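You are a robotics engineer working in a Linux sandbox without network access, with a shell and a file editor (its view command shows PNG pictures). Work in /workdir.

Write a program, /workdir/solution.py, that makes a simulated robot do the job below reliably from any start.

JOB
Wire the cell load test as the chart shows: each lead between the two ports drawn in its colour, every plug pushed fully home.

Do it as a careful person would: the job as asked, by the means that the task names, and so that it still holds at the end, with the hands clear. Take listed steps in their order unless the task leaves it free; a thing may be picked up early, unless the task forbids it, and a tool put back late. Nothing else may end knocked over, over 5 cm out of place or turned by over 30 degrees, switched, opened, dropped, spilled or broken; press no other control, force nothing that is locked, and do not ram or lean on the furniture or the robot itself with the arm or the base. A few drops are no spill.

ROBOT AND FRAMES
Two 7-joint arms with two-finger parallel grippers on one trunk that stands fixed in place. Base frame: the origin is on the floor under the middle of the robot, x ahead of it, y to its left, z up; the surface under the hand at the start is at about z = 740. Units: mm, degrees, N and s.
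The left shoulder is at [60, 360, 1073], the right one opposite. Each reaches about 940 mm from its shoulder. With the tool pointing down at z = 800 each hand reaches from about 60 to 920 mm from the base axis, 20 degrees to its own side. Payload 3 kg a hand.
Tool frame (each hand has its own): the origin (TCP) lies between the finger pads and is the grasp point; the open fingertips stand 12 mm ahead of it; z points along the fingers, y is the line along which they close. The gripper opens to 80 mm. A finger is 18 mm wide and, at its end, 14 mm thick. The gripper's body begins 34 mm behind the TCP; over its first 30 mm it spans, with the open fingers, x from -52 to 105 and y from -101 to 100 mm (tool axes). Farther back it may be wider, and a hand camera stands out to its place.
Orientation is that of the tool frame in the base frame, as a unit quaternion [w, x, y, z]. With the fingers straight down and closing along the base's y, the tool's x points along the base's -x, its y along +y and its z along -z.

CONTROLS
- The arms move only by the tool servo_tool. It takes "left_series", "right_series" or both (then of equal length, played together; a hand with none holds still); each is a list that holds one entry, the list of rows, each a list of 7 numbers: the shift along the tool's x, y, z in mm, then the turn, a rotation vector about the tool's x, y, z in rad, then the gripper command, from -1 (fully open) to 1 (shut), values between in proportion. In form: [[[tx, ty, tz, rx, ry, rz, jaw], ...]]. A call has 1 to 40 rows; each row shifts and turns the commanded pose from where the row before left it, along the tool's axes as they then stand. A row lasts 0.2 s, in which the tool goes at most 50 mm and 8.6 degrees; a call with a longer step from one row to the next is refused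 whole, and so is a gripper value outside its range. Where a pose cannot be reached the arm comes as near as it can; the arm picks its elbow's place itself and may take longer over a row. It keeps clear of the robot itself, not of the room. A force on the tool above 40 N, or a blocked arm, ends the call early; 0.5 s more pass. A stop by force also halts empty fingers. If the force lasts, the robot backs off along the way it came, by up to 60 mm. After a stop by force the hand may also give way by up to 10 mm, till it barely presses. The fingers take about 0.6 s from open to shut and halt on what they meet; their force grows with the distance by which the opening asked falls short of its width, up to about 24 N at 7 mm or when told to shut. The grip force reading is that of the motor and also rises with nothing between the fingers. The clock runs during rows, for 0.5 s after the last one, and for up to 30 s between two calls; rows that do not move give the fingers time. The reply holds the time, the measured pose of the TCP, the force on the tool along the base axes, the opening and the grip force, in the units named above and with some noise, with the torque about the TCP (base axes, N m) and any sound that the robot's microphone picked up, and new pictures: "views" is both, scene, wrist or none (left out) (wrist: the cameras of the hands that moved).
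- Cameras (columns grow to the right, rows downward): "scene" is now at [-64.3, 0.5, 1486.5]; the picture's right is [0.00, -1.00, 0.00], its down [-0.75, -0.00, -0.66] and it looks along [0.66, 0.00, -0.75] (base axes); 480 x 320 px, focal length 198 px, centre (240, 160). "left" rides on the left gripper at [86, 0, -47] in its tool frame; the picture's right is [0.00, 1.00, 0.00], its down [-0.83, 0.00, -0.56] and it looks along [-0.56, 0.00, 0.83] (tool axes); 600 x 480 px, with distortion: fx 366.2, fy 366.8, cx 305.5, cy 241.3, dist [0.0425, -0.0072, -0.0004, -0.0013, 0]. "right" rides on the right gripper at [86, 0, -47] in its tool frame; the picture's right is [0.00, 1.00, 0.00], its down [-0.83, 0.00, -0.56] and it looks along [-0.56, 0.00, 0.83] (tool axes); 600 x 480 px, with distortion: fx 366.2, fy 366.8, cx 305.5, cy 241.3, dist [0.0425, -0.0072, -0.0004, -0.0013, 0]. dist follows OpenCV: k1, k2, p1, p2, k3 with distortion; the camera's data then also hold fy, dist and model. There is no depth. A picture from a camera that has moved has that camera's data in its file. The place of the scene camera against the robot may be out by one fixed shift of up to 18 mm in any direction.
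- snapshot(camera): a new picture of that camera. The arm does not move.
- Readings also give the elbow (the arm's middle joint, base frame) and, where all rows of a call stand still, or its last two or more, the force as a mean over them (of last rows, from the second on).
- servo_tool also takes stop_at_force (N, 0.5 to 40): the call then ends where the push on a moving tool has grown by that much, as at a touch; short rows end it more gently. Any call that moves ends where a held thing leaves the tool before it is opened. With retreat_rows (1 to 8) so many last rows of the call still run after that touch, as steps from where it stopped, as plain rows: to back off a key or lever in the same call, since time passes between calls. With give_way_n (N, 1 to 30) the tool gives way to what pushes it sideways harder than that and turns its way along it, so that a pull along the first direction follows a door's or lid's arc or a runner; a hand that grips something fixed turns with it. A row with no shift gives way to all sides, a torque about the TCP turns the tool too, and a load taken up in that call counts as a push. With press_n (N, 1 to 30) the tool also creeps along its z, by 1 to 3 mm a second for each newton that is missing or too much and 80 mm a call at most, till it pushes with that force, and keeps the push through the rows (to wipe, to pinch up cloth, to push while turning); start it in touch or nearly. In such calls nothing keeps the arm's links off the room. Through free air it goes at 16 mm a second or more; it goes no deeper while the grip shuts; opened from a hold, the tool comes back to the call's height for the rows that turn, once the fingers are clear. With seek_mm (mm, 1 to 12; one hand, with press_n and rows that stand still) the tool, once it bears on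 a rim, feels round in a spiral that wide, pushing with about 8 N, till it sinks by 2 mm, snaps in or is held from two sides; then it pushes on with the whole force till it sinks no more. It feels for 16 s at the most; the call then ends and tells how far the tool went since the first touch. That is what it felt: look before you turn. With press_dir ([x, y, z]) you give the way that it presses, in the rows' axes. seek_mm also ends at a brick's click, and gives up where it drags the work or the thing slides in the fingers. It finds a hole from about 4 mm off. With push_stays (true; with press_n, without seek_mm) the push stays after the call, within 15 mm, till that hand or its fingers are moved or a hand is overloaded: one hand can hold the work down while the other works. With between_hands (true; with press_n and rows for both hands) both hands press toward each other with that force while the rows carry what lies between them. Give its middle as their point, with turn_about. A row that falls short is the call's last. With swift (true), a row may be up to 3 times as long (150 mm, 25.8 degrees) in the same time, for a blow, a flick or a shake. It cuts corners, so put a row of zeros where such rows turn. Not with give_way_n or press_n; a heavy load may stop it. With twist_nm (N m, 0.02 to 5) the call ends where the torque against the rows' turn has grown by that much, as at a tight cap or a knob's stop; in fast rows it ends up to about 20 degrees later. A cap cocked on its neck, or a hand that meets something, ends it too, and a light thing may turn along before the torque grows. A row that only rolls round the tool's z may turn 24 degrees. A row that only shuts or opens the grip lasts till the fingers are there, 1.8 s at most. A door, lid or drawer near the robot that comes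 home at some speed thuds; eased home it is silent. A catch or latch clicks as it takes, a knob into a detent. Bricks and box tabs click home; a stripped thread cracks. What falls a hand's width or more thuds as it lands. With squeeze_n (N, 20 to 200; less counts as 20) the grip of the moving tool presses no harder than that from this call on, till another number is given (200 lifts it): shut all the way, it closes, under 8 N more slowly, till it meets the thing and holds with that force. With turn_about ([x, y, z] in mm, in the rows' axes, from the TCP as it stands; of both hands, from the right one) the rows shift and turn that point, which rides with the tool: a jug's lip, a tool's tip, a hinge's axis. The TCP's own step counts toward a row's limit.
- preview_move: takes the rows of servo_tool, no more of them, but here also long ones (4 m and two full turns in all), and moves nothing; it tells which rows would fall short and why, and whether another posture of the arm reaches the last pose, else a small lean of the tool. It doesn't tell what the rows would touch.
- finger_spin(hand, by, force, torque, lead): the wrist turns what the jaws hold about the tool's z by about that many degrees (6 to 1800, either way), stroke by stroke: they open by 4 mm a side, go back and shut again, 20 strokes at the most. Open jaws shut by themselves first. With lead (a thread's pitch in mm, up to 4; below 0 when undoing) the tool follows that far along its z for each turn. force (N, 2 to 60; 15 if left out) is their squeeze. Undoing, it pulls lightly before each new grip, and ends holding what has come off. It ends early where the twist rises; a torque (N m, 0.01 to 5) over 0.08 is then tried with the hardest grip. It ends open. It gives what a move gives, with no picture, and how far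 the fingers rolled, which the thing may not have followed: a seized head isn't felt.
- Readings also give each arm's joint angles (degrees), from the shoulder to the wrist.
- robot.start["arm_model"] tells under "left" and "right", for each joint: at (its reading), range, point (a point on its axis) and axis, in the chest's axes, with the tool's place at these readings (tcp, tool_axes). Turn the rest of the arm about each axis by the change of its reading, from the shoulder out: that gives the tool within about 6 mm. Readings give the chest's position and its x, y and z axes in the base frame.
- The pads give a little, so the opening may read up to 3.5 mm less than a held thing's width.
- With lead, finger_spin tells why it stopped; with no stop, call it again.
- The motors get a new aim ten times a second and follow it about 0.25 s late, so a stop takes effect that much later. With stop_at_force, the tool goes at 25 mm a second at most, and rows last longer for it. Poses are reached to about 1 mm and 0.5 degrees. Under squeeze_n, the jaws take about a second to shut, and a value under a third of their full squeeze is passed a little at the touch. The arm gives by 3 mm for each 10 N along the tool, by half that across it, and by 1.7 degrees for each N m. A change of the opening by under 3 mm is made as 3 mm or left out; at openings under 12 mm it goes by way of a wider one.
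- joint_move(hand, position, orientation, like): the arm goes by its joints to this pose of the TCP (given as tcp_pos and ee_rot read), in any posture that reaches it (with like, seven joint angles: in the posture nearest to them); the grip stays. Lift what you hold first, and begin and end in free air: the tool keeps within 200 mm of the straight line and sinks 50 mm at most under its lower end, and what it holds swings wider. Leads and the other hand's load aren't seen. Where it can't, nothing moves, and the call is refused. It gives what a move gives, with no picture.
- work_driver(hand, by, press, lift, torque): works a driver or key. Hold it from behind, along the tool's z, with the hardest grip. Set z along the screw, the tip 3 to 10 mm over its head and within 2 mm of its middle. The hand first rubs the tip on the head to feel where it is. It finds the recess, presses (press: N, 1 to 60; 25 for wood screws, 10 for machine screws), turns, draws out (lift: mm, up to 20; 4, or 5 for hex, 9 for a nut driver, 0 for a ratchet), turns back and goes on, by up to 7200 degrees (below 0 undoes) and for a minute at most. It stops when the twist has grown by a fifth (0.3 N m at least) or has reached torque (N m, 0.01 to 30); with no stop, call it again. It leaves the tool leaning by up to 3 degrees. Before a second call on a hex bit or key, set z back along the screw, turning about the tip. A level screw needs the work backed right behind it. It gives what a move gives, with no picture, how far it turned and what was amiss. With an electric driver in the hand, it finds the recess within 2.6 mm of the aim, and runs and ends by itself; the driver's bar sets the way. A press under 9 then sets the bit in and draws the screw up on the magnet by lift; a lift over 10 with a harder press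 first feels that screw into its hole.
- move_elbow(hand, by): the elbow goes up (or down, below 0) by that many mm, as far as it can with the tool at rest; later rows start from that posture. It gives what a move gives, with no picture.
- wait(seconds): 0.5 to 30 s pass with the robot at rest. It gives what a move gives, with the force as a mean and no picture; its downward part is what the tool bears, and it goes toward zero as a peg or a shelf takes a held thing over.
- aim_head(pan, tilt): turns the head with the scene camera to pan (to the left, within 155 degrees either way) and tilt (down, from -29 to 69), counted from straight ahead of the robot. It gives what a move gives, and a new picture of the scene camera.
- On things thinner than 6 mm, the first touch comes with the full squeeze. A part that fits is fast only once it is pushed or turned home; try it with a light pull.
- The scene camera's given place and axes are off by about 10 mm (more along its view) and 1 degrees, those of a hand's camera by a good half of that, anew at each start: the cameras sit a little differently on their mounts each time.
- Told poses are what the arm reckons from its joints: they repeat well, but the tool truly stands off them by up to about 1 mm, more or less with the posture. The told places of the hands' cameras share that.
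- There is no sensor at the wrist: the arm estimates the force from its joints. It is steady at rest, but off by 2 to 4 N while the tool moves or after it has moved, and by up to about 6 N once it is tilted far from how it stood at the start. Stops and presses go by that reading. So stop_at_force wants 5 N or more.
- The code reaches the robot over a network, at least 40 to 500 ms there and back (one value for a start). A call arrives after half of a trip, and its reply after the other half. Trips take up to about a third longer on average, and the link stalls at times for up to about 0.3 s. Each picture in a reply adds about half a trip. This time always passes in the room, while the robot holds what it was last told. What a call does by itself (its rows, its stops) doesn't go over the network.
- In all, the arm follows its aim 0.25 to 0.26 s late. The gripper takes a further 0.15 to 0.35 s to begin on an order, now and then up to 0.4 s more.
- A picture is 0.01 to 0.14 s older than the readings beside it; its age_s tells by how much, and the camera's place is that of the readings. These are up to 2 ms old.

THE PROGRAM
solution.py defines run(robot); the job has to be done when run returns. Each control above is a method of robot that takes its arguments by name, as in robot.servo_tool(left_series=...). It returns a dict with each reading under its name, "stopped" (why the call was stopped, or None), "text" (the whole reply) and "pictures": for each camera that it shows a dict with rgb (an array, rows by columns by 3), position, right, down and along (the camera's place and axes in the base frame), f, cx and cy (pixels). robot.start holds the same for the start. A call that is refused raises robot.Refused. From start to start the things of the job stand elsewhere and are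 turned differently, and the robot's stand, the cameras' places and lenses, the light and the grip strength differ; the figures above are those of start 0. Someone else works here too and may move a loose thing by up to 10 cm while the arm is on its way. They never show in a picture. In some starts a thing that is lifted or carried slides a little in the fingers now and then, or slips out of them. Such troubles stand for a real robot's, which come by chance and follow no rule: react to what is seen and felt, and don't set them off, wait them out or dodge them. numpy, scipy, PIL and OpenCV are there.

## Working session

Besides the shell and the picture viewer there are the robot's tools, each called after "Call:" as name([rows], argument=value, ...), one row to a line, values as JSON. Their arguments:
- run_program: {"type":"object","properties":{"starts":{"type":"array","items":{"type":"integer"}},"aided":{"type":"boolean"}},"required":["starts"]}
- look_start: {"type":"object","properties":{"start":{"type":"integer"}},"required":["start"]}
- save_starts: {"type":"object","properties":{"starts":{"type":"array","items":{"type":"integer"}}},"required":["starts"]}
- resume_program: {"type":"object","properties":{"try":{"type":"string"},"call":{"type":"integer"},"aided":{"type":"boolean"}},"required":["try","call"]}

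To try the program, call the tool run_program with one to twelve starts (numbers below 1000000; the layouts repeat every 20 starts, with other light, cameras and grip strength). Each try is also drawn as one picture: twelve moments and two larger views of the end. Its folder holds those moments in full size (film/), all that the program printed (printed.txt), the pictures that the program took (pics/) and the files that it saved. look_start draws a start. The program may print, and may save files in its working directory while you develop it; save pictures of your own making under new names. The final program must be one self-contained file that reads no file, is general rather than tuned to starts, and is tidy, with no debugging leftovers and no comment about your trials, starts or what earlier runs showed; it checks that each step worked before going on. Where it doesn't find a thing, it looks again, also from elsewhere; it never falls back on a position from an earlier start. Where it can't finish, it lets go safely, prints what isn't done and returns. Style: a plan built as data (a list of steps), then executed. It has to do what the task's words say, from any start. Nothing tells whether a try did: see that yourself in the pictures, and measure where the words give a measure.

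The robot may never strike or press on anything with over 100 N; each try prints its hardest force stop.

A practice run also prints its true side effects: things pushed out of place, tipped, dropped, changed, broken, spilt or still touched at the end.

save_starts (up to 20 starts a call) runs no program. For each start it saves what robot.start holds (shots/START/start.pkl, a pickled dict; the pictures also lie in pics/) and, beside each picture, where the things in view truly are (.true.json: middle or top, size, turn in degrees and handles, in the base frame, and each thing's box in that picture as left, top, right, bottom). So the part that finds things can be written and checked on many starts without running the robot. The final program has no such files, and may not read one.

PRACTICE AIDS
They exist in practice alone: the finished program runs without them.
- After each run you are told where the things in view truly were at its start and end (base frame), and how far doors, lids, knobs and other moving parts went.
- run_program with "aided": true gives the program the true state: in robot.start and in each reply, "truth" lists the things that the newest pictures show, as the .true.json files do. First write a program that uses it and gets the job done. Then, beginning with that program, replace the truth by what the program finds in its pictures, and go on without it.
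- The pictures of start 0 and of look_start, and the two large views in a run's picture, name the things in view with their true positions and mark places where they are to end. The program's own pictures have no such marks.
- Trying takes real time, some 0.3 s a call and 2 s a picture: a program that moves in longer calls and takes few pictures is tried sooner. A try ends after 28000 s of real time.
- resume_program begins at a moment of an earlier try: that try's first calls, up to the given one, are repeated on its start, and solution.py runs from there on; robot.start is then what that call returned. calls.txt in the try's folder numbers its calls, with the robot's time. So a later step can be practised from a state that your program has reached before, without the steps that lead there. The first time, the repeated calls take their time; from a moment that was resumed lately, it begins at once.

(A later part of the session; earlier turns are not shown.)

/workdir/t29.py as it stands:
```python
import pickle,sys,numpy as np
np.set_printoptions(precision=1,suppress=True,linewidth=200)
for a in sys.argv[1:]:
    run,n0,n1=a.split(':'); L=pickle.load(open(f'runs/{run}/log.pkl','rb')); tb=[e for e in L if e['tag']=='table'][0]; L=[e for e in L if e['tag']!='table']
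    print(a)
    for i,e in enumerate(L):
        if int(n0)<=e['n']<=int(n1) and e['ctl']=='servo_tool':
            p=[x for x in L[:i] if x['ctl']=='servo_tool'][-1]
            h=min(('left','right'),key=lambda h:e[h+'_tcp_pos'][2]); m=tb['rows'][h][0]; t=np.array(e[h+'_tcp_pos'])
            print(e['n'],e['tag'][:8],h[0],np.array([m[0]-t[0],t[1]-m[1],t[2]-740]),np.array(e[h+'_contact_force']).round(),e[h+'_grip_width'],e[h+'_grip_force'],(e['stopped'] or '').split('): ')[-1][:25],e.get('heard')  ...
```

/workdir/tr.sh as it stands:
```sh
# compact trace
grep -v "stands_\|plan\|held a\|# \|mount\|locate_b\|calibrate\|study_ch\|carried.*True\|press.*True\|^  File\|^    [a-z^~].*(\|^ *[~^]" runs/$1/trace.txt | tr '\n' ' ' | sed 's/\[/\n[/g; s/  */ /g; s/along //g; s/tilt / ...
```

```bash
cd /workdir; cat tt.sh; sh tt.sh 040; grep -c joint_move runs/040_*/calls.txt; grep "passed its" runs/040_*/trace.txt; python3 t29.py 038_start132:163:176
```

```text
for d in runs/$1_start*; do echo; echo == ${d##*start}; sh tr.sh ${d#runs/} 200 | sed 's/press 2[24] [A-Za-z]* out [0-9.]*//g; s/ t=[0-9]*//; s/ -[23] 0 c0\(\.1\)\? / /; s/w1[01][.0-9]*//; s/plug_in/pl/; s/  */ /g; s/TROUBLE/!!/; s/something is in the way of the fingers/in way/' | grep -v "wire" | tr '\n' ' '; done; echo

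== 163
 [47] pl black(77,-114,-16) 9 r  [64] pl black(59,-59,-7) 5 r back6  [82] pl red(144,84,4) 6 r  [99] pl red(130,127,84) 4 l  [116] pl blue(178,-128,-3) 3 r back20  [134] pl blue(157,-170,-87) 1 l  [151] pl green(117,181,22) 8 r  [168] pl green(130,151,88) 7 r -3 0 c0.2  [189] draw yellow(76,19,68)  [202] draw yellow(177,-150,35)  [215] pl yellow(216,-186,38) 2 l back15  [233] pl yellow(201,-66,-102) 0 l  [262] withdraw real 408  
== 164
 [47] pl red(149,68,17) 6 r -3 0 c0.2  [64] pl red(145,123,69) 4 l  [81] pl blue(172,-180,36) 3 r  [98] pl blue(127,-214,-77) 1 r  [115] pl black(64,-139,6) 5 r  [132] pl black(52,-187,-37) 9 r -3 0 roll7 c0  [149] draw green(121,168,-1)  [162] pl green(183,164,2) 8 r  [179] pl green(127,152,91) 7 r -3 0 c0.2  [196] draw yellow(71,24,-16) !! in way  [207] draw yellow(70,24,-15)  [220] draw yellow(80,-27,-12)  [233] pl yellow(209,46,1) 0 r  [250] pl yellow(216,6,3) 2 r back17  [280] withdraw real 433  
== 165
 [47] pl red(70,31,6) 4 r  [64] pl red(68,-21,6) 6 r  [81] pl black(101,-95,28) 5 r  [98] pl black(70,-145,30) 9 r -3 6 c0  [115] pl green(96,166,3) 8 r  [132] pl green(101,119,76) 7 l -3 6 c0  [149] draw yellow(159,5,24)  [162] draw yellow(137,-42,24)  [175] pl yellow(221,-12,33) 0 l back14  [193] pl yellow(190,-52,-61) 2 r -3 0 c0.2  [210] draw blue(74,-247,-65)  [223] pl blue(267,-137,-43) 1 l  [240] pl blue(184,-72,-28) 3 r back9  [270] withdraw real 406  
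== 169
 [47] pl yellow(52,9,-3) 0 l  [64] pl yellow(46,-11,-82) 2 l -3 0 roll7 c0  [81] pl black(125,-65,-5) 5 r press 30 False out 20.8 !! the black plug did not snap into CELL OUT-  [107] pl black(139,-134,-46) 9 r  [124] pl black(106,-64,82) 5 r  [141] pl red(144,88,-19) 6 l  [158] pl red(133,137,-12) 4 !! in way  [169] pl red(126,136,49) 4 !! in way  [180] draw red(122,133,48)  [193] pl red(141,109,53) 4 l back6  [211] pl blue(159,-194,-6) 3 r  [228] pl blue(143,-195,-79) 1 l  [245] draw green(115,184,-2)  [258] pl green(221,187,11) 8 l back18  [276] pl green(184,115,100) 7 r -3 0 c0.4  [305] withdraw real 448  
== 170
 [47] pl yellow(95,0,-1) 0 l  [64] pl yellow(77,-33,-72) 2 r -3 0 roll7 c0  [81] pl black(107,-154,23) 9 r  [98] pl black(125,-106,32) 5 r  [115] draw red(112,108,-20)  [128] pl red(146,91,-12) 6 l back9  [146] pl red(183,139,-22) 4 l back17  [164] draw blue(64,-215,-24)  [177] pl blue(170,-154,-22) 3 r back6  [195] pl blue(152,-205,-88) 1 l  [212] pl green(147,213,-30) 8 r back8  [230] pl green(131,152,89) 7 r -3 0 c0.3 back18  [260] withdraw real 414  
== 172
 [47] pl black(116,-74,-9) 5 r  [64] pl black(116,-131,-41) 9 r  [81] pl green(173,95,-7) 8 r  [98] pl green(144,131,85) 7 r  [115] pl red(66,58,-5) 6 r  [132] pl red(58,107,37) 4 r -3 6 c0  [149] draw yellow(134,-25,-5)  [162] pl yellow(134,27,-3) 0 l -3 0 c0.4 w12 !! the yellow lead was held back  [178] draw yellow(135,30,-10)  [191] pl yellow(176,33,-25) 0 l back13  [209] pl yellow(206,-33,-30) 2 r -3 0 c0.2 back16  [227] pl blue(146,-198,-30) 3 r -3 0 c0.2  [244] pl blue(157,-219,-86) 1 r  [273] push_home 4  [296] withdraw real 433  
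== 176
 [47] pl red(142,81,-4) 6 l  [64] pl red(121,130,68) 4 l  [81] pl black(147,-127,-8) 9 r  [98] pl black(140,-70,-11) 5 !! in way  [109] shift black(136,-71,-1) 5 !! in way  [120] draw black(139,-71,1)  [133] pl black(191,-138,16) 5 r  [150] pl green(63,195,8) 8 r -3 6 c0 back11  [168] pl green(89,117,73) 7 l -3 0 roll-7 c0  [185] draw yellow(150,-16,59)  [198] draw yellow(116,-55,65)  [211] pl yellow(239,-140,44) 2 r  [228] pl yellow(197,-132,-52) 0 !! in way  [239] pl yellow(200,-132,-62) 0 l -10 0 c0.7 press 30 False out 19.8 press 30 False out 16.5 !! the yellow plug did not snap into VO [267] pl yellow(106,61,7) 0 l press 30 False out 20 press 30 False out 11.3 !! the yellow plug did not snap into VOLTS +  [294] tow yellow(15,118,0)  [309] pl yellow(254,-72,-111) 2 l  [326] pl yellow(225,215,165) 0 l  [343] pl blue(208,-199,25) 3 r  [360] draw blue(170,-224,-80)  [373] pl blue(181,-106,-85) 1 l -3 0 c0.4 back13  [403] withdraw real 692  
== 178
 [47] pl black(129,-127,19) 9 r  [64] pl black(141,-77,62) 5 r  [81] pl green(163,174,-22) 8 r  [98] pl green(135,133,81) 7 r  [115] pl blue(143,-196,12) 3 r -3 0 c0.3 back18  [133] pl blue(115,-226,-72) 1 r  [150] pl yellow(146,-31,-18) 0 r  [167] pl yellow(137,28,-59) 2 r  [184] draw red(94,130,15)  [197] draw red(97,94,-36)  [210] pl red(230,123,-21) 6 r  [227] draw red(188,174,91)  [240] pl red(185,121,92) 4 l -10 0 c0.1 back6  [270] withdraw real 421  
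== 189
 [47] pl yellow(52,8,-3) 0 l  [64] pl yellow(45,-23,-64) 2 l -3 0 roll7 c0 MISSING  ['red']  [89] pl black(134,-113,-6) 9 r MISSING  ['red']  [114] pl black(113,-65,52) 5 r MISSING  ['red']  [139] tow red(145,87,-19) l  [154] pl red(237,179,43) 4 l press 30 False out 17.4 !! the red plug did not snap into CELL OUT+  [180] pl red(236,-121,-94) 6 r  [197] pl red(112,97,40) 4 l  [214] pl blue(160,-195,-6) 3 r  [231] pl blue(144,-220,-81) 1 l  [248] draw green(114,183,-1)  [261] pl green(228,189,15) 8 l back14  [279] pl green(185,114,99) 7 r -3 0 c0.3 back6  [315] withdraw real 488  
== 209
 [47] pl yellow(52,8,-3) 0 l  [64] pl yellow(53,-13,-81) 2 l -3 0 roll7 c0  [81] pl black(132,-112,-6) 9 r  [98] pl black(114,-64,53) 5 r  [115] draw red(145,87,-19)  [128] pl red(166,95,-14) 6 l -10 0 c0.1  [145] pl red(119,103,66) 4 l  [162] pl blue(159,-194,-6) 3 r  [179] pl blue(143,-221,-83) 1 l  [196] draw green(115,183,-3)  [209] pl green(219,185,12) 8 l back20  [227] pl green(184,143,99) 7 r 2 0 c0.6 back53 press 30 False out 10.4 press 30 False out 11.1 !! the green plug did not snap into AMP [255] pl green(127,47,81) 7 l  [288] withdraw real 447  
runs/040_start163/calls.txt:0
runs/040_start164/calls.txt:0
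runs/040_start165/calls.txt:0
runs/040_start169/calls.txt:0
runs/040_start170/calls.txt:0
runs/040_start172/calls.txt:0
runs/040_start176/calls.txt:0
runs/040_start178/calls.txt:0
runs/040_start189/calls.txt:0
runs/040_start209/calls.txt:0
038_start132:163:176
163 pick_up l [160.2 135.3 275.7] [3. 0. 0.] 80.0 0.1  
164 pick_up l [138.9  27.3  80.5] [ 0. -1.  1.] 17.4 0.0  
166 reach_do l [135.9  27.3  45.8] [-1. -1.  1.] 17.4 0.1  
167 reach_do l [135.   27.7  15.9] [-0. -0.  2.] 17.4 0.3  
168 pick_up l [134.8  27.8  15.9] [0. 0. 2.] 12.0 28.6  
169 pick_up l [139.8  29.7  19.7] [9. 1. 3.] 12.6 29.1  
170 carry l [135.9  34.3  70.8] [ 6.  1. -2.] 12.4 29.1 the force on the tool cha 
171 carry l [138.1  26.2  28.6] [0. 1. 1.] 12.4 28.1  
172 lay_down l [137.2  26.2  29.7] [-0.  1.  2.] 12.4 29.5 the force on the tool pas 
173 let_go l [137.3  25.7  29.7] [-1.  0.  1.] 21.2 0.1  
174 let_go l [138.1  25.5 169.1] [-0.  1.  0.] 21.2 0.1  
175 survey l [161.9 134.7 277.2] [ 1. -0. -0.] 80.0 0.1  
176 survey r [ 162.7 -134.1  275.7] [ 1. -2. -2.] 80.0 0.0  
```

```bash
cd /workdir && grep -v "press \|changed by as much\|it sank and\|stands_out" runs/040_start176/trace.txt | cut -c1-140
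```

```text
[0 t=0] locate_bench
[3 t=1] calibrate right
    mount [ 5.7  0.1 -7.1  1.2  0.3  0.1] Bench(middle=array([675.2,  10.4, 766.2]), yaw=-0.07658815802862216)
[21 t=32] calibrate left
    mount [ 3.9 -0.4 -4.8 -0.4  0.3 -0.2] Bench(middle=array([675.3,  11.9, 765.3]), yaw=0.020012804158869146)
[38 t=59] study_chart
[43 t=69] wire
   plan pl-red6 pl-red4 pl-bla9 pl-bla5 pl-gre8 pl-gre7 dr-yel dr-yel pl-yel0 pl-yel2 pl-blu3 pl-blu1
[47 t=74] plug_in red(142,81,-4) 6
    grasp l along -3.0 tilt 0.0  clutter 0.0  w10.7 
    carried (42,-78,0) True
   plan pl-red4 pl-bla9 pl-bla5 pl-gre8 pl-gre7 dr-yel dr-yel pl-yel0 pl-yel2 pl-blu3 pl-blu1
[64 t=136] plug_in red(121,130,68) 4
    grasp l along -3.0 tilt 0.0  clutter 0.0  w11.1 
    carried (42,38,0) True
   plan pl-bla9 pl-bla5 pl-gre8 pl-gre7 dr-yel dr-yel dr-yel pl-yel0 pl-yel2 pl-blu3 pl-blu1
[81 t=190] plug_in black(147,-127,-8) 9
    grasp r along -3.0 tilt 0.0  clutter 0.0  w10.7 
    carried (43,-235,-0) True
   plan pl-bla5 pl-gre8 pl-gre7 dr-yel dr-yel dr-yel pl-yel0 pl-yel2 pl-blu3 pl-blu1
[98 t=247] plug_in black(140,-70,-11) 5
   TROUBLE something is in the way of the fingers
   plan sh-bla5 pl-bla5 pl-gre8 pl-gre7 dr-yel dr-yel dr-yel pl-yel0 pl-yel2 pl-blu3 pl-blu1
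[109 t=273] shift black(136,-71,-1) 5
   TROUBLE something is in the way of the fingers
   plan dr-bla pl-bla5 pl-gre8 pl-gre7 dr-yel dr-yel dr-yel pl-yel0 pl-yel2 pl-blu3 pl-blu1
[120 t=299] draw black(139,-71,1)
   plan pl-bla5 pl-gre8 pl-gre7 dr-yel pl-yel0 pl-yel2 pl-blu3 sh-blu1 pl-blu1
[133 t=334] plug_in black(191,-138,16) 5
    grasp r along -3.0 tilt 0.0  clutter 0.1  w10.7 
    carried (43,-3,-0) True
   plan pl-gre8 pl-gre7 dr-yel pl-yel0 pl-yel2 pl-blu3 pl-blu1
[150 t=396] plug_in green(63,195,8) 8
    grasp r along -3.0 tilt 6.0  clutter 0.0  w10.7 back11
    carried (43,-195,-0) True
   plan pl-gre7 dr-yel dr-yel pl-yel0 pl-yel2 pl-blu3 pl-blu1
[168 t=469] plug_in green(89,117,73) 7
    grasp l along -3.0 tilt 0.0 roll-7 clutter 0.0  w11.1 
    carried (42,-118,0) True
   plan dr-yel dr-yel pl-yel0 pl-yel2 pl-blu3 pl-blu1
[185 t=535] draw yellow(150,-16,59)
   plan dr-yel pl-yel0 pl-yel2 pl-blu3 pl-blu1
[198 t=568] draw yellow(116,-55,65)
   plan pl-yel2 dr-yel pl-yel0 pl-blu3 pl-blu1
[211 t=607] plug_in yellow(239,-140,44) 2
    grasp r along -3.0 tilt 0.0  clutter 0.0  w10.7 
    carried (42,117,-0) True
   plan pl-yel0 pl-blu3 pl-blu1
[228 t=674] plug_in yellow(197,-132,-52) 0
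   TROUBLE something is in the way of the fingers
   plan pl-yel0 pl-blu3 pl-blu1
[239 t=701] plug_in yellow(200,-132,-62) 0
    grasp l along -10.0 tilt 0.0  clutter 0.7  w11.1 
    carried (42,234,0) True
    carried yellow(165,64,0) True
   TROUBLE the yellow plug did not snap into VOLTS +
   plan pl-yel0 pl-blu3 pl-blu1
[267 t=827] plug_in yellow(106,61,7) 0
    grasp l along -3.0 tilt 0.0  clutter 0.0  w11.5 
    carried (42,234,0) True
    carried yellow(244,33,-68) True
   TROUBLE the yellow plug did not snap into VOLTS +
   plan to-yel pl-yel0 pl-blu3 pl-blu1
[294 t=951] tow yellow(15,118,0)
     # 300 do  | pop
   plan pl-yel2 sh-yel0 pl-yel0 pl-blu3 pl-blu1
[309 t=1030] plug_in yellow(254,-72,-111) 2
    grasp l along -3.0 tilt 0.0  clutter 0.0  w11.1 
    carried (42,118,0) True
   plan pl-yel0 pl-blu3 pl-blu1
[326 t=1098] plug_in yellow(225,215,165) 0
    grasp l along -3.0 tilt 0.0  clutter 0.0  w10.7 
    carried (42,234,0) True
   plan pl-blu3 pl-blu1
[343 t=1161] plug_in blue(208,-199,25) 3
    grasp r along -3.0 tilt 0.0  clutter 0.0  w10.7 
    carried (42,77,-0) True
   plan dr-blu pl-blu1
[360 t=1226] draw blue(170,-224,-80)
   plan pl-blu1
[373 t=1264] plug_in blue(181,-106,-85) 1
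    grasp l along -3.0 tilt 0.0  clutter 0.4  w10.7 back13
    carried (42,194,0) True
   plan 
[403 t=1351] withdraw
real 692
```

Call:
run_program(starts=[160,161,162,166,167,168,171,173,174,175,177,179])

```text
start 160: the program ran to its end; ended at 813 s after 259 calls; force stops 0; side effects: none; picture: runs/041_start160/film.png
truly, at the start (base frame, mm): yellow test lead middle [491.0, -36.0, 743.0]; yellow test plug middle [598.0, 27.0, 746.0], turned -72.0 degrees; yellow test plug middle [614.0, -23.0, 746.0], turned -72.0 degrees; blue test lead middle [412.0, -198.0, 743.0]; blue test plug middle [530.0, -154.0, 746.0], turned -84.0 degrees; blue test plug middle [532.0, -207.0, 746.0], turned -76.0 degrees; red test lead middle [526.0, 98.0, 743.0]; red test plug middle [644.0, 133.0, 746.0], turned -86.0 degrees; red test plug middle [648.0, 81.0, 746.0], turned -86.0 degrees; green test lead middle [479.0, 206.0, 743.0]; green test plug middle [585.0, 269.0, 746.0], turned -71.0 degrees; green test plug middle [602.0, 219.0, 746.0], turned -71.0 degrees; black test lead middle [488.0, -167.0, 743.0]; black test plug middle [596.0, -108.0, 746.0], turned -73.0 degrees; black test plug middle [611.0, -157.0, 746.0], turned -73.0 degrees; orange director element middle [537.0, -356.0, 753.0], turned -87.0 degrees
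truly, at the end (base frame, mm): yellow test lead middle [604.0, 203.0, 754.0]; yellow test plug middle [718.0, 130.0, 766.0], turned -90.0 degrees; blue test lead middle [613.0, 144.0, 752.0]; blue test plug middle [718.0, 90.0, 766.0], turned -90.0 degrees; red test lead middle [601.0, -9.0, 752.0]; red test plug middle [718.0, 50.0, 766.0], turned -90.0 degrees; red test plug middle [718.0, -66.0, 766.0], turned -90.0 degrees; green test lead middle [600.0, -143.0, 752.0]; green test plug middle [719.0, -106.0, 766.0], turned -90.0 degrees; green test plug middle [719.0, -182.0, 766.0], turned -90.0 degrees; black test lead middle [616.0, -106.0, 753.0]; black test plug middle [718.0, 10.0, 766.0], turned -90.0 degrees; black test plug middle [719.0, -222.0, 766.0], turned -90.0 degrees; green director element middle [537.0, -417.0, 753.0], turned -94.0 degrees; black dipole element middle [537.0, -478.0, 757.0], turned -88.0 degrees; orange director element middle [537.0, -356.0, 753.0], turned -87.0 degrees
All ten plugs are home as the chart shows.

start 161: the program ran to its end; ended at 789 s after 260 calls; force stops 0; side effects: none; picture: runs/041_start161/film.png
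truly, at the start (base frame, mm): yellow test lead middle [578.0, -130.0, 743.0]; yellow test plug middle [687.0, -71.0, 746.0], turned -74.0 degrees; yellow test plug middle [701.0, -121.0, 746.0], turned -74.0 degrees; blue test lead middle [424.0, -229.0, 739.0]; blue test plug middle [544.0, -201.0, 746.0], turned -89.0 degrees; blue test plug middle [545.0, -253.0, 746.0], turned -89.0 degrees; red test lead middle [583.0, 41.0, 744.0]; red test plug middle [705.0, 23.0, 746.0], turned -113.0 degrees; red test plug middle [685.0, -26.0, 746.0], turned -104.0 degrees; green test lead middle [574.0, 59.0, 744.0]; green test plug middle [674.0, 130.0, 746.0], turned -69.0 degrees; green test plug middle [695.0, 83.0, 746.0], turned -67.0 degrees; black test lead middle [614.0, -271.0, 743.0]; black test plug middle [729.0, -239.0, 746.0], turned -87.0 degrees; black test plug middle [731.0, -291.0, 746.0], turned -87.0 degrees; orange director element middle [587.0, -456.0, 753.0], turned -87.0 degrees
truly, at the end (base frame, mm): yellow test lead middle [651.0, 89.0, 752.0]; yellow test plug middle [768.0, 146.0, 766.0], turned -90.0 degrees; yellow test plug middle [768.0, 30.0, 766.0], turned -90.0 degrees; blue test lead middle [651.0, 51.0, 753.0]; blue test plug middle [768.0, 106.0, 766.0], turned -90.0 degrees; blue test plug middle [768.0, -10.0, 766.0], turned -91.0 degrees; red test lead middle [651.0, -107.0, 752.0]; red test plug middle [768.0, -50.0, 766.0], turned -90.0 degrees; red test plug middle [768.0, -166.0, 766.0], turned -90.0 degrees; green test lead middle [650.0, -245.0, 752.0]; green test plug middle [768.0, -206.0, 766.0], turned -90.0 degrees; green test plug middle [768.0, -282.0, 766.0], turned -90.0 degrees; black test lead middle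 [666.0, -203.0, 751.0]; black test plug middle [768.0, -90.0, 766.0], turned -90.0 degrees; black test plug middle [768.0, -322.0, 766.0], turned -90.0 degrees; orange director element middle [587.0, -456.0, 753.0], turned -87.0 degrees
All ten plugs are home as the chart shows.

start 162: the program ran to its end; ended at 968 s after 317 calls; force stops 0; side effects: none; picture: runs/041_start162/film.png
truly, at the start (base frame, mm): yellow test lead middle [516.0, -21.0, 743.0]; yellow test plug middle [637.0, 1.0, 746.0], turned -92.0 degrees; yellow test plug middle [636.0, -50.0, 746.0], turned -91.0 degrees; blue test lead middle [438.0, -76.0, 741.0]; blue test plug middle [561.0, -60.0, 746.0], turned -88.0 degrees; blue test plug middle [555.0, -111.0, 746.0], turned -96.0 degrees; red test lead middle [562.0, 63.0, 743.0]; red test plug middle [681.0, 94.0, 746.0], turned -87.0 degrees; red test plug middle [683.0, 42.0, 746.0], turned -87.0 degrees; green test lead middle [567.0, 305.0, 743.0]; green test plug middle [683.0, 264.0, 746.0], turned -122.0 degrees; green test plug middle [656.0, 220.0, 746.0], turned -122.0 degrees; black test lead middle [582.0, -92.0, 742.0]; black test plug middle [706.0, -64.0, 746.0], turned -111.0 degrees; black test plug middle [687.0, -113.0, 746.0], turned -111.0 degrees; orange director element middle [587.0, -356.0, 753.0], turned -87.0 degrees
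truly, at the end (base frame, mm): yellow test lead middle [652.0, 197.0, 755.0]; yellow test plug middle [768.0, 130.0, 766.0], turned -39.0 degrees; blue test lead middle [651.0, 151.0, 753.0]; blue test plug middle [768.0, 90.0, 766.0], turned -90.0 degrees; red test lead middle [651.0, -8.0, 753.0]; red test plug middle [768.0, 50.0, 766.0], turned -90.0 degrees; red test plug middle [768.0, -66.0, 766.0], turned -90.0 degrees; green test lead middle [650.0, -144.0, 752.0]; green test plug middle [769.0, -106.0, 766.0], turned -90.0 degrees; green test plug middle [769.0, -182.0, 766.0], turned -90.0 degrees; black test lead middle [667.0, -114.0, 752.0]; black test plug middle [768.0, 10.0, 766.0], turned -89.0 degrees; black test plug middle [768.0, -221.0, 766.0], turned -91.0 degrees; aerial boom middle [485.0, -566.0, 747.0], turned -90.0 degrees; green director element middle [587.0, -417.0, 753.0], turned -94.0 degrees; black dipole element middle [587.0, -478.0, 757.0], turned -88.0 degrees
All ten plugs are home as the chart shows.

start 166: the program ran to its end; ended at 899 s after 299 calls; force stops 0; side effects: none; picture: runs/041_start166/film.png
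truly, at the start (base frame, mm): yellow test lead middle [460.0, -127.0, 743.0]; yellow test plug middle [582.0, -137.0, 746.0], turned -105.0 degrees; yellow test plug middle [569.0, -187.0, 746.0], turned -105.0 degrees; blue test lead middle [466.0, -406.0, 743.0]; blue test plug middle [577.0, -353.0, 746.0], turned -77.0 degrees; blue test plug middle [589.0, -404.0, 746.0], turned -77.0 degrees; red test lead middle [496.0, -94.0, 743.0]; red test plug middle [600.0, -30.0, 746.0], turned -72.0 degrees; red test plug middle [619.0, -79.0, 746.0], turned -71.0 degrees; green test lead middle [477.0, 35.0, 743.0]; green test plug middle [593.0, 76.0, 746.0], turned -82.0 degrees; green test plug middle [600.0, 25.0, 746.0], turned -82.0 degrees; black test lead middle [418.0, -202.0, 743.0]; black test plug middle [537.0, -235.0, 746.0], turned -118.0 degrees; black test plug middle [512.0, -281.0, 746.0], turned -118.0 degrees; orange director element middle [487.0, -506.0, 753.0], turned -87.0 degrees
truly, at the end (base frame, mm): yellow test lead middle [552.0, 30.0, 753.0]; yellow test plug middle [668.0, 96.0, 766.0], turned -90.0 degrees; yellow test plug middle [668.0, -20.0, 766.0], turned -90.0 degrees; blue test lead middle [565.0, 4.0, 764.0]; blue test plug middle [668.0, 56.0, 766.0], turned 89.0 degrees; blue test plug middle [668.0, -60.0, 766.0], turned -90.0 degrees; red test lead middle [552.0, -157.0, 751.0]; red test plug middle [668.0, -100.0, 766.0], turned -90.0 degrees; red test plug middle [669.0, -216.0, 766.0], turned -90.0 degrees; green test lead middle [550.0, -295.0, 751.0]; green test plug middle [669.0, -256.0, 766.0], turned -90.0 degrees; green test plug middle [669.0, -332.0, 766.0], turned -90.0 degrees; black test lead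 middle [566.0, -255.0, 752.0]; black test plug middle [669.0, -140.0, 766.0], turned -90.0 degrees; black test plug middle [669.0, -372.0, 766.0], turned -90.0 degrees; orange director element middle [487.0, -506.0, 753.0], turned -87.0 degrees
All ten plugs are home as the chart shows.

start 167: the program ran to its end; ended at 689 s after 234 calls; force stops 0; side effects: none; picture: runs/041_start167/film.png
truly, at the start (base frame, mm): yellow test lead middle [491.0, -58.0, 743.0]; yellow test plug middle [614.0, -47.0, 746.0], turned -97.0 degrees; yellow test plug middle [608.0, -98.0, 746.0], turned -97.0 degrees; blue test lead middle [454.0, -313.0, 743.0]; blue test plug middle [574.0, -283.0, 746.0], turned -88.0 degrees; blue test plug middle [575.0, -335.0, 746.0], turned -88.0 degrees; red test lead middle [481.0, 27.0, 743.0]; red test plug middle [595.0, 74.0, 746.0], turned -80.0 degrees; red test plug middle [604.0, 22.0, 746.0], turned -80.0 degrees; green test lead middle [458.0, 199.0, 743.0]; green test plug middle [580.0, 218.0, 746.0], turned -93.0 degrees; green test plug middle [577.0, 166.0, 746.0], turned -93.0 degrees; black test lead middle [396.0, -113.0, 743.0]; black test plug middle [518.0, -97.0, 746.0], turned -95.0 degrees; black test plug middle [514.0, -149.0, 746.0], turned -95.0 degrees; orange director element middle [487.0, -406.0, 753.0], turned -87.0 degrees
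truly, at the end (base frame, mm): yellow test lead middle [551.0, 142.0, 751.0]; yellow test plug middle [668.0, 196.0, 766.0], turned -90.0 degrees; yellow test plug middle [668.0, 80.0, 766.0], turned -90.0 degrees; blue test lead middle [562.0, 93.0, 753.0]; blue test plug middle [668.0, 40.0, 766.0], turned -90.0 degrees; blue test plug middle [668.0, 156.0, 766.0], turned -90.0 degrees; red test lead middle [551.0, -59.0, 752.0]; red test plug middle [668.0, 0.0, 766.0], turned -90.0 degrees; red test plug middle [669.0, -116.0, 766.0], turned -90.0 degrees; green test lead middle [550.0, -195.0, 750.0]; green test plug middle [669.0, -156.0, 766.0], turned -90.0 degrees; green test plug middle [669.0, -232.0, 766.0], turned -90.0 degrees; black test lead middle [566.0, -154.0, 753.0]; black test plug middle [668.0, -40.0, 766.0], turned -90.0 degrees; black test plug middle [669.0, -272.0, 766.0], turned -90.0 degrees; orange director element middle [487.0, -406.0, 753.0], turned -87.0 degrees
All ten plugs are home as the chart shows.

start 168: the program ran to its end; ended at 934 s after 320 calls; force stops 0; side effects: none; picture: runs/041_start168/film.png
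truly, at the start (base frame, mm): yellow test lead middle [604.0, -16.0, 745.0]; yellow test plug middle [716.0, 33.0, 746.0], turned -78.0 degrees; yellow test plug middle [726.0, -18.0, 746.0], turned -78.0 degrees; blue test lead middle [551.0, -290.0, 743.0]; blue test plug middle [647.0, -214.0, 746.0], turned -64.0 degrees; blue test plug middle [670.0, -260.0, 746.0], turned -64.0 degrees; red test lead middle [519.0, 90.0, 743.0]; red test plug middle [630.0, 144.0, 746.0], turned -76.0 degrees; red test plug middle [641.0, 93.0, 746.0], turned -76.0 degrees; green test lead middle [538.0, 194.0, 743.0]; green test plug middle [654.0, 236.0, 746.0], turned -82.0 degrees; green test plug middle [661.0, 185.0, 746.0], turned -82.0 degrees; black test lead middle [454.0, 29.0, 742.0]; black test plug middle [576.0, 46.0, 746.0], turned -93.0 degrees; black test plug middle [572.0, -6.0, 746.0], turned -98.0 degrees; orange director element middle [587.0, -356.0, 753.0], turned -87.0 degrees
truly, at the end (base frame, mm): yellow test lead middle [670.0, 182.0, 753.0]; yellow test plug middle [768.0, 130.0, 766.0], turned -90.0 degrees; blue test lead middle [651.0, 144.0, 752.0]; blue test plug middle [768.0, 90.0, 766.0], turned -90.0 degrees; red test lead middle [652.0, -12.0, 750.0]; red test plug middle [768.0, 50.0, 766.0], turned -90.0 degrees; red test plug middle [768.0, -66.0, 766.0], turned -90.0 degrees; green test lead middle [650.0, -142.0, 751.0]; green test plug middle [768.0, -106.0, 766.0], turned -90.0 degrees; green test plug middle [768.0, -182.0, 766.0], turned -90.0 degrees; black test lead middle [665.0, -107.0, 754.0]; black test plug middle [768.0, 10.0, 766.0], turned -90.0 degrees; black test plug middle [768.0, -222.0, 766.0], turned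 -90.0 degrees; aerial boom middle [485.0, -566.0, 747.0], turned -90.0 degrees; green director element middle [587.0, -417.0, 753.0], turned -94.0 degrees; black dipole element middle [587.0, -479.0, 757.0], turned -88.0 degrees
All ten plugs are home as the chart shows.

start 171: the program ran to its end; ended at 1374 s after 447 calls; force stops 0; side effects: none; picture: runs/041_start171/film.png
truly, at the start (base frame, mm): yellow test lead middle [532.0, -145.0, 743.0]; yellow test plug middle [651.0, -122.0, 746.0], turned -97.0 degrees; yellow test plug middle [654.0, -173.0, 746.0], turned -89.0 degrees; blue test lead middle [562.0, -401.0, 743.0]; blue test plug middle [684.0, -390.0, 746.0], turned -97.0 degrees; blue test plug middle [678.0, -441.0, 746.0], turned -97.0 degrees; red test lead middle [524.0, -39.0, 744.0]; red test plug middle [646.0, -32.0, 746.0], turned -98.0 degrees; red test plug middle [639.0, -83.0, 746.0], turned -99.0 degrees; green test lead middle [593.0, -37.0, 743.0]; green test plug middle [716.0, -30.0, 746.0], turned -100.0 degrees; green test plug middle [707.0, -82.0, 746.0], turned -100.0 degrees; black test lead middle [502.0, -167.0, 743.0]; black test plug middle [615.0, -219.0, 746.0], turned -130.0 degrees; black test plug middle [581.0, -259.0, 746.0], turned -121.0 degrees; orange director element middle [587.0, -506.0, 753.0], turned -87.0 degrees
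truly, at the end (base frame, mm): yellow test lead middle [667.0, -1.0, 757.0]; yellow test plug middle [768.0, 96.0, 766.0], turned -90.0 degrees; yellow test plug middle [768.0, -20.0, 766.0], turned 90.0 degrees; blue test lead middle [661.0, -6.0, 764.0]; blue test plug middle [769.0, -60.0, 766.0], turned -90.0 degrees; blue test plug middle [768.0, 56.0, 766.0], turned -90.0 degrees; red test lead middle [651.0, -158.0, 752.0]; red test plug middle [769.0, -100.0, 766.0], turned -90.0 degrees; red test plug middle [769.0, -216.0, 766.0], turned -90.0 degrees; green test lead middle [649.0, -300.0, 752.0]; green test plug middle [766.0, -256.0, 766.0], turned -90.0 degrees; green test plug middle [769.0, -332.0, 766.0], turned -90.0 degrees; black test lead middle [740.0, -249.0, 761.0]; black test plug middle [769.0, -140.0, 766.0], turned -90.0 degrees; black test plug middle [769.0, -372.0, 766.0], turned -74.0 degrees; orange director element middle [587.0, -506.0, 753.0], turned -87.0 degrees
All ten plugs are home as the chart shows.

start 173: the program ran to its end; ended at 1115 s after 414 calls; force stops 0; side effects: none; picture: runs/041_start173/film.png
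truly, at the start (base frame, mm): yellow test lead middle [497.0, -71.0, 743.0]; yellow test plug middle [618.0, -46.0, 746.0], turned -91.0 degrees; yellow test plug middle [618.0, -98.0, 746.0], turned -91.0 degrees; blue test lead middle [408.0, -305.0, 743.0]; blue test plug middle [511.0, -238.0, 746.0], turned -69.0 degrees; blue test plug middle [529.0, -286.0, 746.0], turned -69.0 degrees; red test lead middle [491.0, 16.0, 743.0]; red test plug middle [602.0, 68.0, 746.0], turned -77.0 degrees; red test plug middle [614.0, 18.0, 746.0], turned -77.0 degrees; green test lead middle [408.0, 142.0, 743.0]; green test plug middle [519.0, 195.0, 746.0], turned -77.0 degrees; green test plug middle [531.0, 144.0, 746.0], turned -77.0 degrees; black test lead middle [503.0, -161.0, 743.0]; black test plug middle [626.0, -173.0, 746.0], turned -108.0 degrees; black test plug middle [610.0, -223.0, 746.0], turned -108.0 degrees; orange director element middle [487.0, -406.0, 753.0], turned -87.0 degrees
truly, at the end (base frame, mm): yellow test lead middle [551.0, 137.0, 751.0]; yellow test plug middle [668.0, 196.0, 766.0], turned -90.0 degrees; yellow test plug middle [668.0, 80.0, 766.0], turned -90.0 degrees; blue test lead middle [552.0, 98.0, 751.0]; blue test plug middle [668.0, 156.0, 766.0], turned -91.0 degrees; blue test plug middle [668.0, 40.0, 766.0], turned -90.0 degrees; red test lead middle [551.0, -59.0, 752.0]; red test plug middle [668.0, 0.0, 766.0], turned -90.0 degrees; red test plug middle [668.0, -116.0, 766.0], turned -90.0 degrees; green test lead middle [550.0, -193.0, 751.0]; green test plug middle [668.0, -156.0, 766.0], turned -90.0 degrees; green test plug middle [668.0, -232.0, 766.0], turned -90.0 degrees; black test lead middle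 [566.0, -156.0, 751.0]; black test plug middle [668.0, -40.0, 766.0], turned -90.0 degrees; black test plug middle [668.0, -272.0, 766.0], turned -90.0 degrees; orange director element middle [487.0, -406.0, 753.0], turned -87.0 degrees
All ten plugs are home as the chart shows.

start 174: the program ran to its end; ended at 720 s after 246 calls; force stops 0; side effects: none; picture: runs/041_start174/film.png
truly, at the start (base frame, mm): yellow test lead middle [443.0, -113.0, 743.0]; yellow test plug middle [543.0, -42.0, 746.0], turned -67.0 degrees; yellow test plug middle [564.0, -89.0, 746.0], turned -67.0 degrees; blue test lead middle [430.0, -314.0, 743.0]; blue test plug middle [542.0, -262.0, 746.0], turned -77.0 degrees; blue test plug middle [553.0, -312.0, 746.0], turned -77.0 degrees; red test lead middle [441.0, 85.0, 743.0]; red test plug middle [560.0, 56.0, 746.0], turned -116.0 degrees; red test plug middle [538.0, 9.0, 746.0], turned -116.0 degrees; green test lead middle [426.0, 201.0, 743.0]; green test plug middle [545.0, 170.0, 746.0], turned -117.0 degrees; green test plug middle [521.0, 124.0, 746.0], turned -117.0 degrees; black test lead middle [494.0, -216.0, 743.0]; black test plug middle [617.0, -208.0, 746.0], turned -98.0 degrees; black test plug middle [610.0, -259.0, 746.0], turned -98.0 degrees; orange director element middle [487.0, -406.0, 753.0], turned -87.0 degrees
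truly, at the end (base frame, mm): yellow test lead middle [553.0, 148.0, 752.0]; yellow test plug middle [668.0, 196.0, 766.0], turned -90.0 degrees; yellow test plug middle [668.0, 80.0, 766.0], turned -90.0 degrees; blue test lead middle [563.0, 97.0, 753.0]; blue test plug middle [668.0, 40.0, 766.0], turned -90.0 degrees; blue test plug middle [668.0, 156.0, 766.0], turned -90.0 degrees; red test lead middle [551.0, -58.0, 752.0]; red test plug middle [668.0, 0.0, 766.0], turned -90.0 degrees; red test plug middle [669.0, -116.0, 766.0], turned -90.0 degrees; green test lead middle [550.0, -194.0, 752.0]; green test plug middle [669.0, -156.0, 766.0], turned -90.0 degrees; green test plug middle [669.0, -232.0, 766.0], turned -90.0 degrees; black test lead middle [566.0, -156.0, 752.0]; black test plug middle [669.0, -40.0, 766.0], turned -90.0 degrees; black test plug middle [669.0, -272.0, 766.0], turned -90.0 degrees; orange director element middle [487.0, -406.0, 753.0], turned -87.0 degrees
All ten plugs are home as the chart shows.

start 175: the program ran to its end; ended at 737 s after 262 calls; force stops 0; side effects: none; picture: runs/041_start175/film.png
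truly, at the start (base frame, mm): yellow test lead middle [538.0, 1.0, 743.0]; yellow test plug middle [659.0, 25.0, 746.0], turned -91.0 degrees; yellow test plug middle [658.0, -27.0, 746.0], turned -91.0 degrees; blue test lead middle [511.0, -243.0, 743.0]; blue test plug middle [628.0, -206.0, 746.0], turned -85.0 degrees; blue test plug middle [633.0, -258.0, 746.0], turned -85.0 degrees; red test lead middle [454.0, 38.0, 744.0]; red test plug middle [584.0, 53.0, 746.0], turned -95.0 degrees; red test plug middle [561.0, 0.0, 746.0], turned -89.0 degrees; green test lead middle [502.0, 264.0, 743.0]; green test plug middle [625.0, 278.0, 746.0], turned -96.0 degrees; green test plug middle [620.0, 227.0, 746.0], turned -96.0 degrees; black test lead middle [533.0, -115.0, 743.0]; black test plug middle [655.0, -93.0, 746.0], turned -92.0 degrees; black test plug middle [653.0, -145.0, 746.0], turned -92.0 degrees; dipole lid middle [642.0, -355.0, 746.0], turned -82.0 degrees
truly, at the end (base frame, mm): yellow test lead middle [603.0, 200.0, 753.0]; yellow test plug middle [718.0, 130.0, 766.0], turned -90.0 degrees; blue test lead middle [602.0, 140.0, 750.0]; blue test plug middle [718.0, 90.0, 766.0], turned -90.0 degrees; red test lead middle [601.0, -7.0, 752.0]; red test plug middle [718.0, 50.0, 766.0], turned -90.0 degrees; red test plug middle [718.0, -66.0, 766.0], turned -90.0 degrees; green test lead middle [600.0, -140.0, 752.0]; green test plug middle [718.0, -106.0, 766.0], turned -90.0 degrees; green test plug middle [718.0, -182.0, 766.0], turned -90.0 degrees; black test lead middle [616.0, -106.0, 753.0]; black test plug middle [718.0, 10.0, 766.0], turned -90.0 degrees; black test plug middle [718.0, -222.0, 766.0], turned -90.0 degrees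; green director element middle [537.0, -417.0, 753.0], turned -94.0 degrees; black dipole element middle [537.0, -479.0, 757.0], turned -88.0 degrees; orange director element middle [537.0, -356.0, 753.0], turned -87.0 degrees
All ten plugs are home as the chart shows.

start 177: the program ran to its end; ended at 756 s after 262 calls; force stops 0; side effects: none; picture: runs/041_start177/film.png
truly, at the start (base frame, mm): yellow test lead middle [566.0, -125.0, 743.0]; yellow test plug middle [673.0, -64.0, 746.0], turned -73.0 degrees; yellow test plug middle [688.0, -114.0, 746.0], turned -73.0 degrees; blue test lead middle [601.0, -400.0, 743.0]; blue test plug middle [691.0, -320.0, 746.0], turned -55.0 degrees; blue test plug middle [720.0, -363.0, 746.0], turned -55.0 degrees; red test lead middle [584.0, -6.0, 743.0]; red test plug middle [698.0, 38.0, 746.0], turned -81.0 degrees; red test plug middle [707.0, -13.0, 746.0], turned -81.0 degrees; green test lead middle [472.0, 8.0, 743.0]; green test plug middle [585.0, 55.0, 746.0], turned -79.0 degrees; green test plug middle [596.0, 4.0, 746.0], turned -79.0 degrees; black test lead middle [570.0, -237.0, 743.0]; black test plug middle [691.0, -214.0, 746.0], turned -91.0 degrees; black test plug middle [689.0, -266.0, 746.0], turned -91.0 degrees; orange director element middle [587.0, -457.0, 753.0], turned -87.0 degrees
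truly, at the end (base frame, mm): yellow test lead middle [651.0, 88.0, 752.0]; yellow test plug middle [768.0, 146.0, 766.0], turned -90.0 degrees; yellow test plug middle [768.0, 30.0, 766.0], turned -90.0 degrees; blue test lead middle [665.0, 41.0, 753.0]; blue test plug middle [768.0, -10.0, 766.0], turned -90.0 degrees; blue test plug middle [768.0, 106.0, 766.0], turned -90.0 degrees; red test lead middle [651.0, -109.0, 753.0]; red test plug middle [768.0, -50.0, 766.0], turned -90.0 degrees; red test plug middle [768.0, -166.0, 766.0], turned -90.0 degrees; green test lead middle [650.0, -246.0, 752.0]; green test plug middle [768.0, -206.0, 766.0], turned -90.0 degrees; green test plug middle [768.0, -282.0, 766.0], turned -90.0 degrees; black test lead middle [667.0, -206.0, 751.0]; black test plug middle [768.0, -90.0, 766.0], turned -90.0 degrees; black test plug middle [768.0, -322.0, 766.0], turned -90.0 degrees; orange director element middle [587.0, -457.0, 753.0], turned -87.0 degrees
All ten plugs are home as the chart shows.

start 179: the program ran to its end; ended at 1323 s after 438 calls; force stops 0; side effects: none; picture: runs/041_start179/film.png
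truly, at the start (base frame, mm): yellow test lead middle [520.0, -13.0, 743.0]; yellow test plug middle [636.0, -20.0, 746.0], turned -108.0 degrees; yellow test plug middle [635.0, -72.0, 746.0], turned -107.0 degrees; blue test lead middle [559.0, -330.0, 743.0]; blue test plug middle [648.0, -244.0, 746.0], turned -58.0 degrees; blue test plug middle [675.0, -288.0, 746.0], turned -58.0 degrees; red test lead middle [556.0, 46.0, 744.0]; red test plug middle [682.0, 73.0, 746.0], turned -88.0 degrees; red test plug middle [671.0, 21.0, 746.0], turned -91.0 degrees; green test lead middle [585.0, 154.0, 743.0]; green test plug middle [687.0, 224.0, 746.0], turned -68.0 degrees; green test plug middle [707.0, 175.0, 746.0], turned -68.0 degrees; black test lead middle [577.0, -90.0, 743.0]; black test plug middle [699.0, -118.0, 746.0], turned -121.0 degrees; black test plug middle [672.0, -163.0, 746.0], turned -121.0 degrees; orange director element middle [587.0, -406.0, 753.0], turned -87.0 degrees
truly, at the end (base frame, mm): yellow test lead middle [669.0, 103.0, 757.0]; yellow test plug middle [768.0, 80.0, 766.0], turned 91.0 degrees; yellow test plug middle [768.0, 196.0, 766.0], turned -90.0 degrees; blue test lead middle [664.0, 103.0, 751.0]; blue test plug middle [768.0, 40.0, 766.0], turned -90.0 degrees; blue test plug middle [768.0, 156.0, 766.0], turned -91.0 degrees; red test lead middle [674.0, -75.0, 763.0]; red test plug middle [768.0, -116.0, 766.0], turned 90.0 degrees; red test plug middle [768.0, 0.0, 766.0], turned -90.0 degrees; green test lead middle [650.0, -193.0, 751.0]; green test plug middle [769.0, -156.0, 766.0], turned -90.0 degrees; green test plug middle [769.0, -232.0, 766.0], turned -90.0 degrees; black test lead middle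 [667.0, -158.0, 749.0]; black test plug middle [768.0, -40.0, 766.0], turned -90.0 degrees; black test plug middle [768.0, -272.0, 766.0], turned -90.0 degrees; orange director element middle [587.0, -406.0, 753.0], turned -87.0 degrees
All ten plugs are home as the chart shows.
```

```bash
cd /workdir; grep -v "changed by as much\|it sank and\|press 2[24].0 True" runs/041_start171/trace.txt | cut -c1-130 | sed -n '8,200p'
```

```text
   plan pl-yel0 pl-yel2 pl-red6 pl-red4 pl-bla5 pl-bla9 dr-gre pl-gre8 pl-gre7 pl-blu3 pl-blu1
[47 t=65] plug_in yellow(134,17,-8) 0
    grasp l along -3.0 tilt 0.0  clutter 0.0  w10.9 
    carried (43,234,-0) True
   plan sh-yel2 pl-yel2 pl-bla5 pl-bla9 pl-red6 pl-red4 dr-gre pl-gre8 pl-gre7 pl-blu3 pl-blu1
[64 t=129] shift yellow(128,-41,-37) 2
    grasp r along 11.0 tilt 0.0  clutter 0.0  w11.2 
    carried yellow(165,180,-0) True
   plan pl-yel2 pl-bla5 pl-bla9 pl-red6 pl-red4 dr-gre pl-gre8 pl-gre7 pl-blu3 pl-blu1
[78 t=185] plug_in yellow(133,188,-43) 2
    grasp r along -3.0 tilt 0.0  clutter 0.1  w11.7 back58
    carried (42,119,0) True
    press 24.0 False out 27.0
    press 30.0 False out 22.8
    press 24.0 False out 17.7
     # 96 press  | snap
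    press 30.0 True out 11.4
   plan pl-bla5 pl-bla9 dr-red pl-red6 pl-red4 dr-gre pl-gre8 pl-gre7 pl-blu3 pl-blu1
[106 t=269] plug_in black(218,9,-53) 5
    grasp r along -3.0 tilt 0.0  clutter 0.1  w11.4 back24
    carried (42,-1,0) True
   plan sh-bla9 pl-bla9 dr-red pl-red6 pl-red4 dr-gre pl-gre8 pl-gre7 pl-blu3 pl-blu1
[128 t=331] shift black(215,-27,-134) 9
    grasp l along -3.0 tilt 0.0  clutter 0.0  w10.9 
    carried black(258,-92,-78) True
   plan pl-bla9 dr-red pl-red6 pl-red4 dr-gre pl-gre8 pl-gre7 pl-blu3 pl-blu1
[142 t=370] plug_in black(245,-117,-121) 9
    grasp r along -3.0 tilt 0.0  clutter 0.0  w10.9 
    carried (41,-233,0) True
    press 24.0 False out 21.1
     # 153 press  | snap
    press 30.0 True out 15.0
   plan un-9
[159 t=434] unlink 9
     # 165 do  | pop
     # 173 do  | pop
   plan pl-bla9 pl-bla5 dr-red pl-red4 dr-red pl-red6 to-gre pl-gre8 pl-gre7 pl-blu3 pl-blu1
[182 t=533] plug_in black(254,-163,-74) 9
    grasp r along -3.0 tilt 0.0  clutter 0.0  w11.2 
    carried (41,-233,0) True
    press 24.0 False out 21.0
     # 193 press  | snap
    press 30.0 True out 12.4
   plan pl-bla5 dr-red pl-red6 pl-red4 dr-gre pl-gre8 pl-gre7 pl-blu3 pl-blu1
[199 t=592] plug_in black(216,45,52) 5
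    grasp r along -3.0 tilt 0.0  clutter 0.2  w11.7 back18
    carried (42,-1,0) True
    press 24.0 False out 23.2
    press 30.0 False out 10.8
    press 24.0 False out 11.4
    press 30.0 False out 11.1
    carried black(150,-8,40) True
   TROUBLE the black plug did not snap into CELL OUT-
   plan pl-bla5 dr-red pl-red6 pl-red4 dr-gre pl-gre8 pl-gre7 pl-blu3 pl-blu1
[227 t=686] plug_in black(146,-2,53) 5
    grasp r along -3.0 tilt 0.0  clutter 0.0  w11.2 
    carried (42,-1,0) True
    press 24.0 False out 27.3
    press 30.0 False out 22.3
   plan pl-bla5 dr-red pl-red6 pl-red4 dr-gre pl-gre8 pl-gre7 pl-blu3 pl-blu1
[246 t=749] plug_in black(50,13,37) 5
    grasp r along -3.0 tilt 0.0 roll-7 clutter 0.0  w11.2 
    carried (42,-1,0) True
    press 24.0 False out 20.0
     # 257 press  | snap
    press 30.0 True out 10.8
   plan dr-red pl-red6 pl-red4 dr-gre pl-gre8 pl-gre7 pl-blu3 pl-blu1
[267 t=811] draw red(135,107,-7)
   plan pl-red6 pl-red4 dr-gre pl-gre8 pl-gre7 pl-blu3 pl-blu1
[280 t=845] plug_in red(224,74,-11) 6
    grasp r along -3.0 tilt 0.0  clutter 0.6  w10.9 
    carried (42,-77,0) True
   plan pl-red4 dr-gre pl-gre8 pl-gre7 pl-blu3 pl-blu1
[297 t=902] plug_in red(201,114,93) 4
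    grasp r along -3.0 tilt 0.0  clutter 0.0  w11.2 
    carried (42,39,0) True
    press 24.0 False out 19.7
     # 308 press  | snap
    press 30.0 True out 12.1
   plan dr-gre pl-gre8 pl-gre7 pl-blu3 pl-blu1
[314 t=968] draw green(71,110,-9)
   plan dr-gre pl-gre8 pl-gre7 pl-blu3 pl-blu1
[327 t=1000] draw green(136,71,-8)
   plan pl-gre8 pl-gre7 pl-blu3 pl-blu1
[340 t=1030] plug_in green(176,74,-5) 8
    grasp r along -3.0 tilt 0.0  clutter 0.0  w10.9 back12
    carried (41,-193,0) True
    press 24.0 False out 20.4
     # 352 press  | snap
    press 30.0 True out 12.1
   plan pl-gre7 pl-blu3 pl-blu1
[358 t=1095] plug_in green(165,106,73) 7
    grasp r along -3.0 tilt 0.0  clutter 0.3  w10.9 
    carried (42,-117,0) True
    press 24.0 False out 17.6
     # 369 press  | snap
    press 30.0 True out 11.8
   plan pl-blu3 pl-blu1
[375 t=1163] plug_in blue(100,-248,-7) 3
    grasp r along -3.0 tilt 0.0  clutter 0.0  w11.2 
    carried (42,79,0) True
    press 24.0 False out 21.4
     # 386 press  | snap
    press 30.0 True out 14.0
   plan pl-blu1
[392 t=1230] plug_in blue(105,-236,-76) 1
    grasp r along -3.0 tilt 12.0  clutter 0.0  w11.2 
    carried (43,195,0) True
    press 24.0 False out 20.9
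     # 403 press  | snap
    press 30.0 True out 14.4
    stands_out 0 -0.0
    stands_out 1 -0.2
    stands_out 2 0.2
    stands_out 3 -0.4
    stands_out 4 0.2
    stands_out 5 -0.0
    stands_out 6 0.0
    stands_out 7 1.6
    stands_out 8 -0.2
    stands_out 9 -0.2
   plan pu-7
[421 t=1323] push_home 7
    press 30.0 True out 15.3
    stands_out 0 -0.0
    stands_out 1 -0.2
    stands_out 2 -0.0
    stands_out 3 -0.0
    stands_out 4 -0.0
    stands_out 5 -0.2
    stands_out 6 0.0
    stands_out 7 1.4
    stands_out 8 -0.0
    stands_out 9 -0.2
   plan 
[444 t=1365] withdraw
real 765
```

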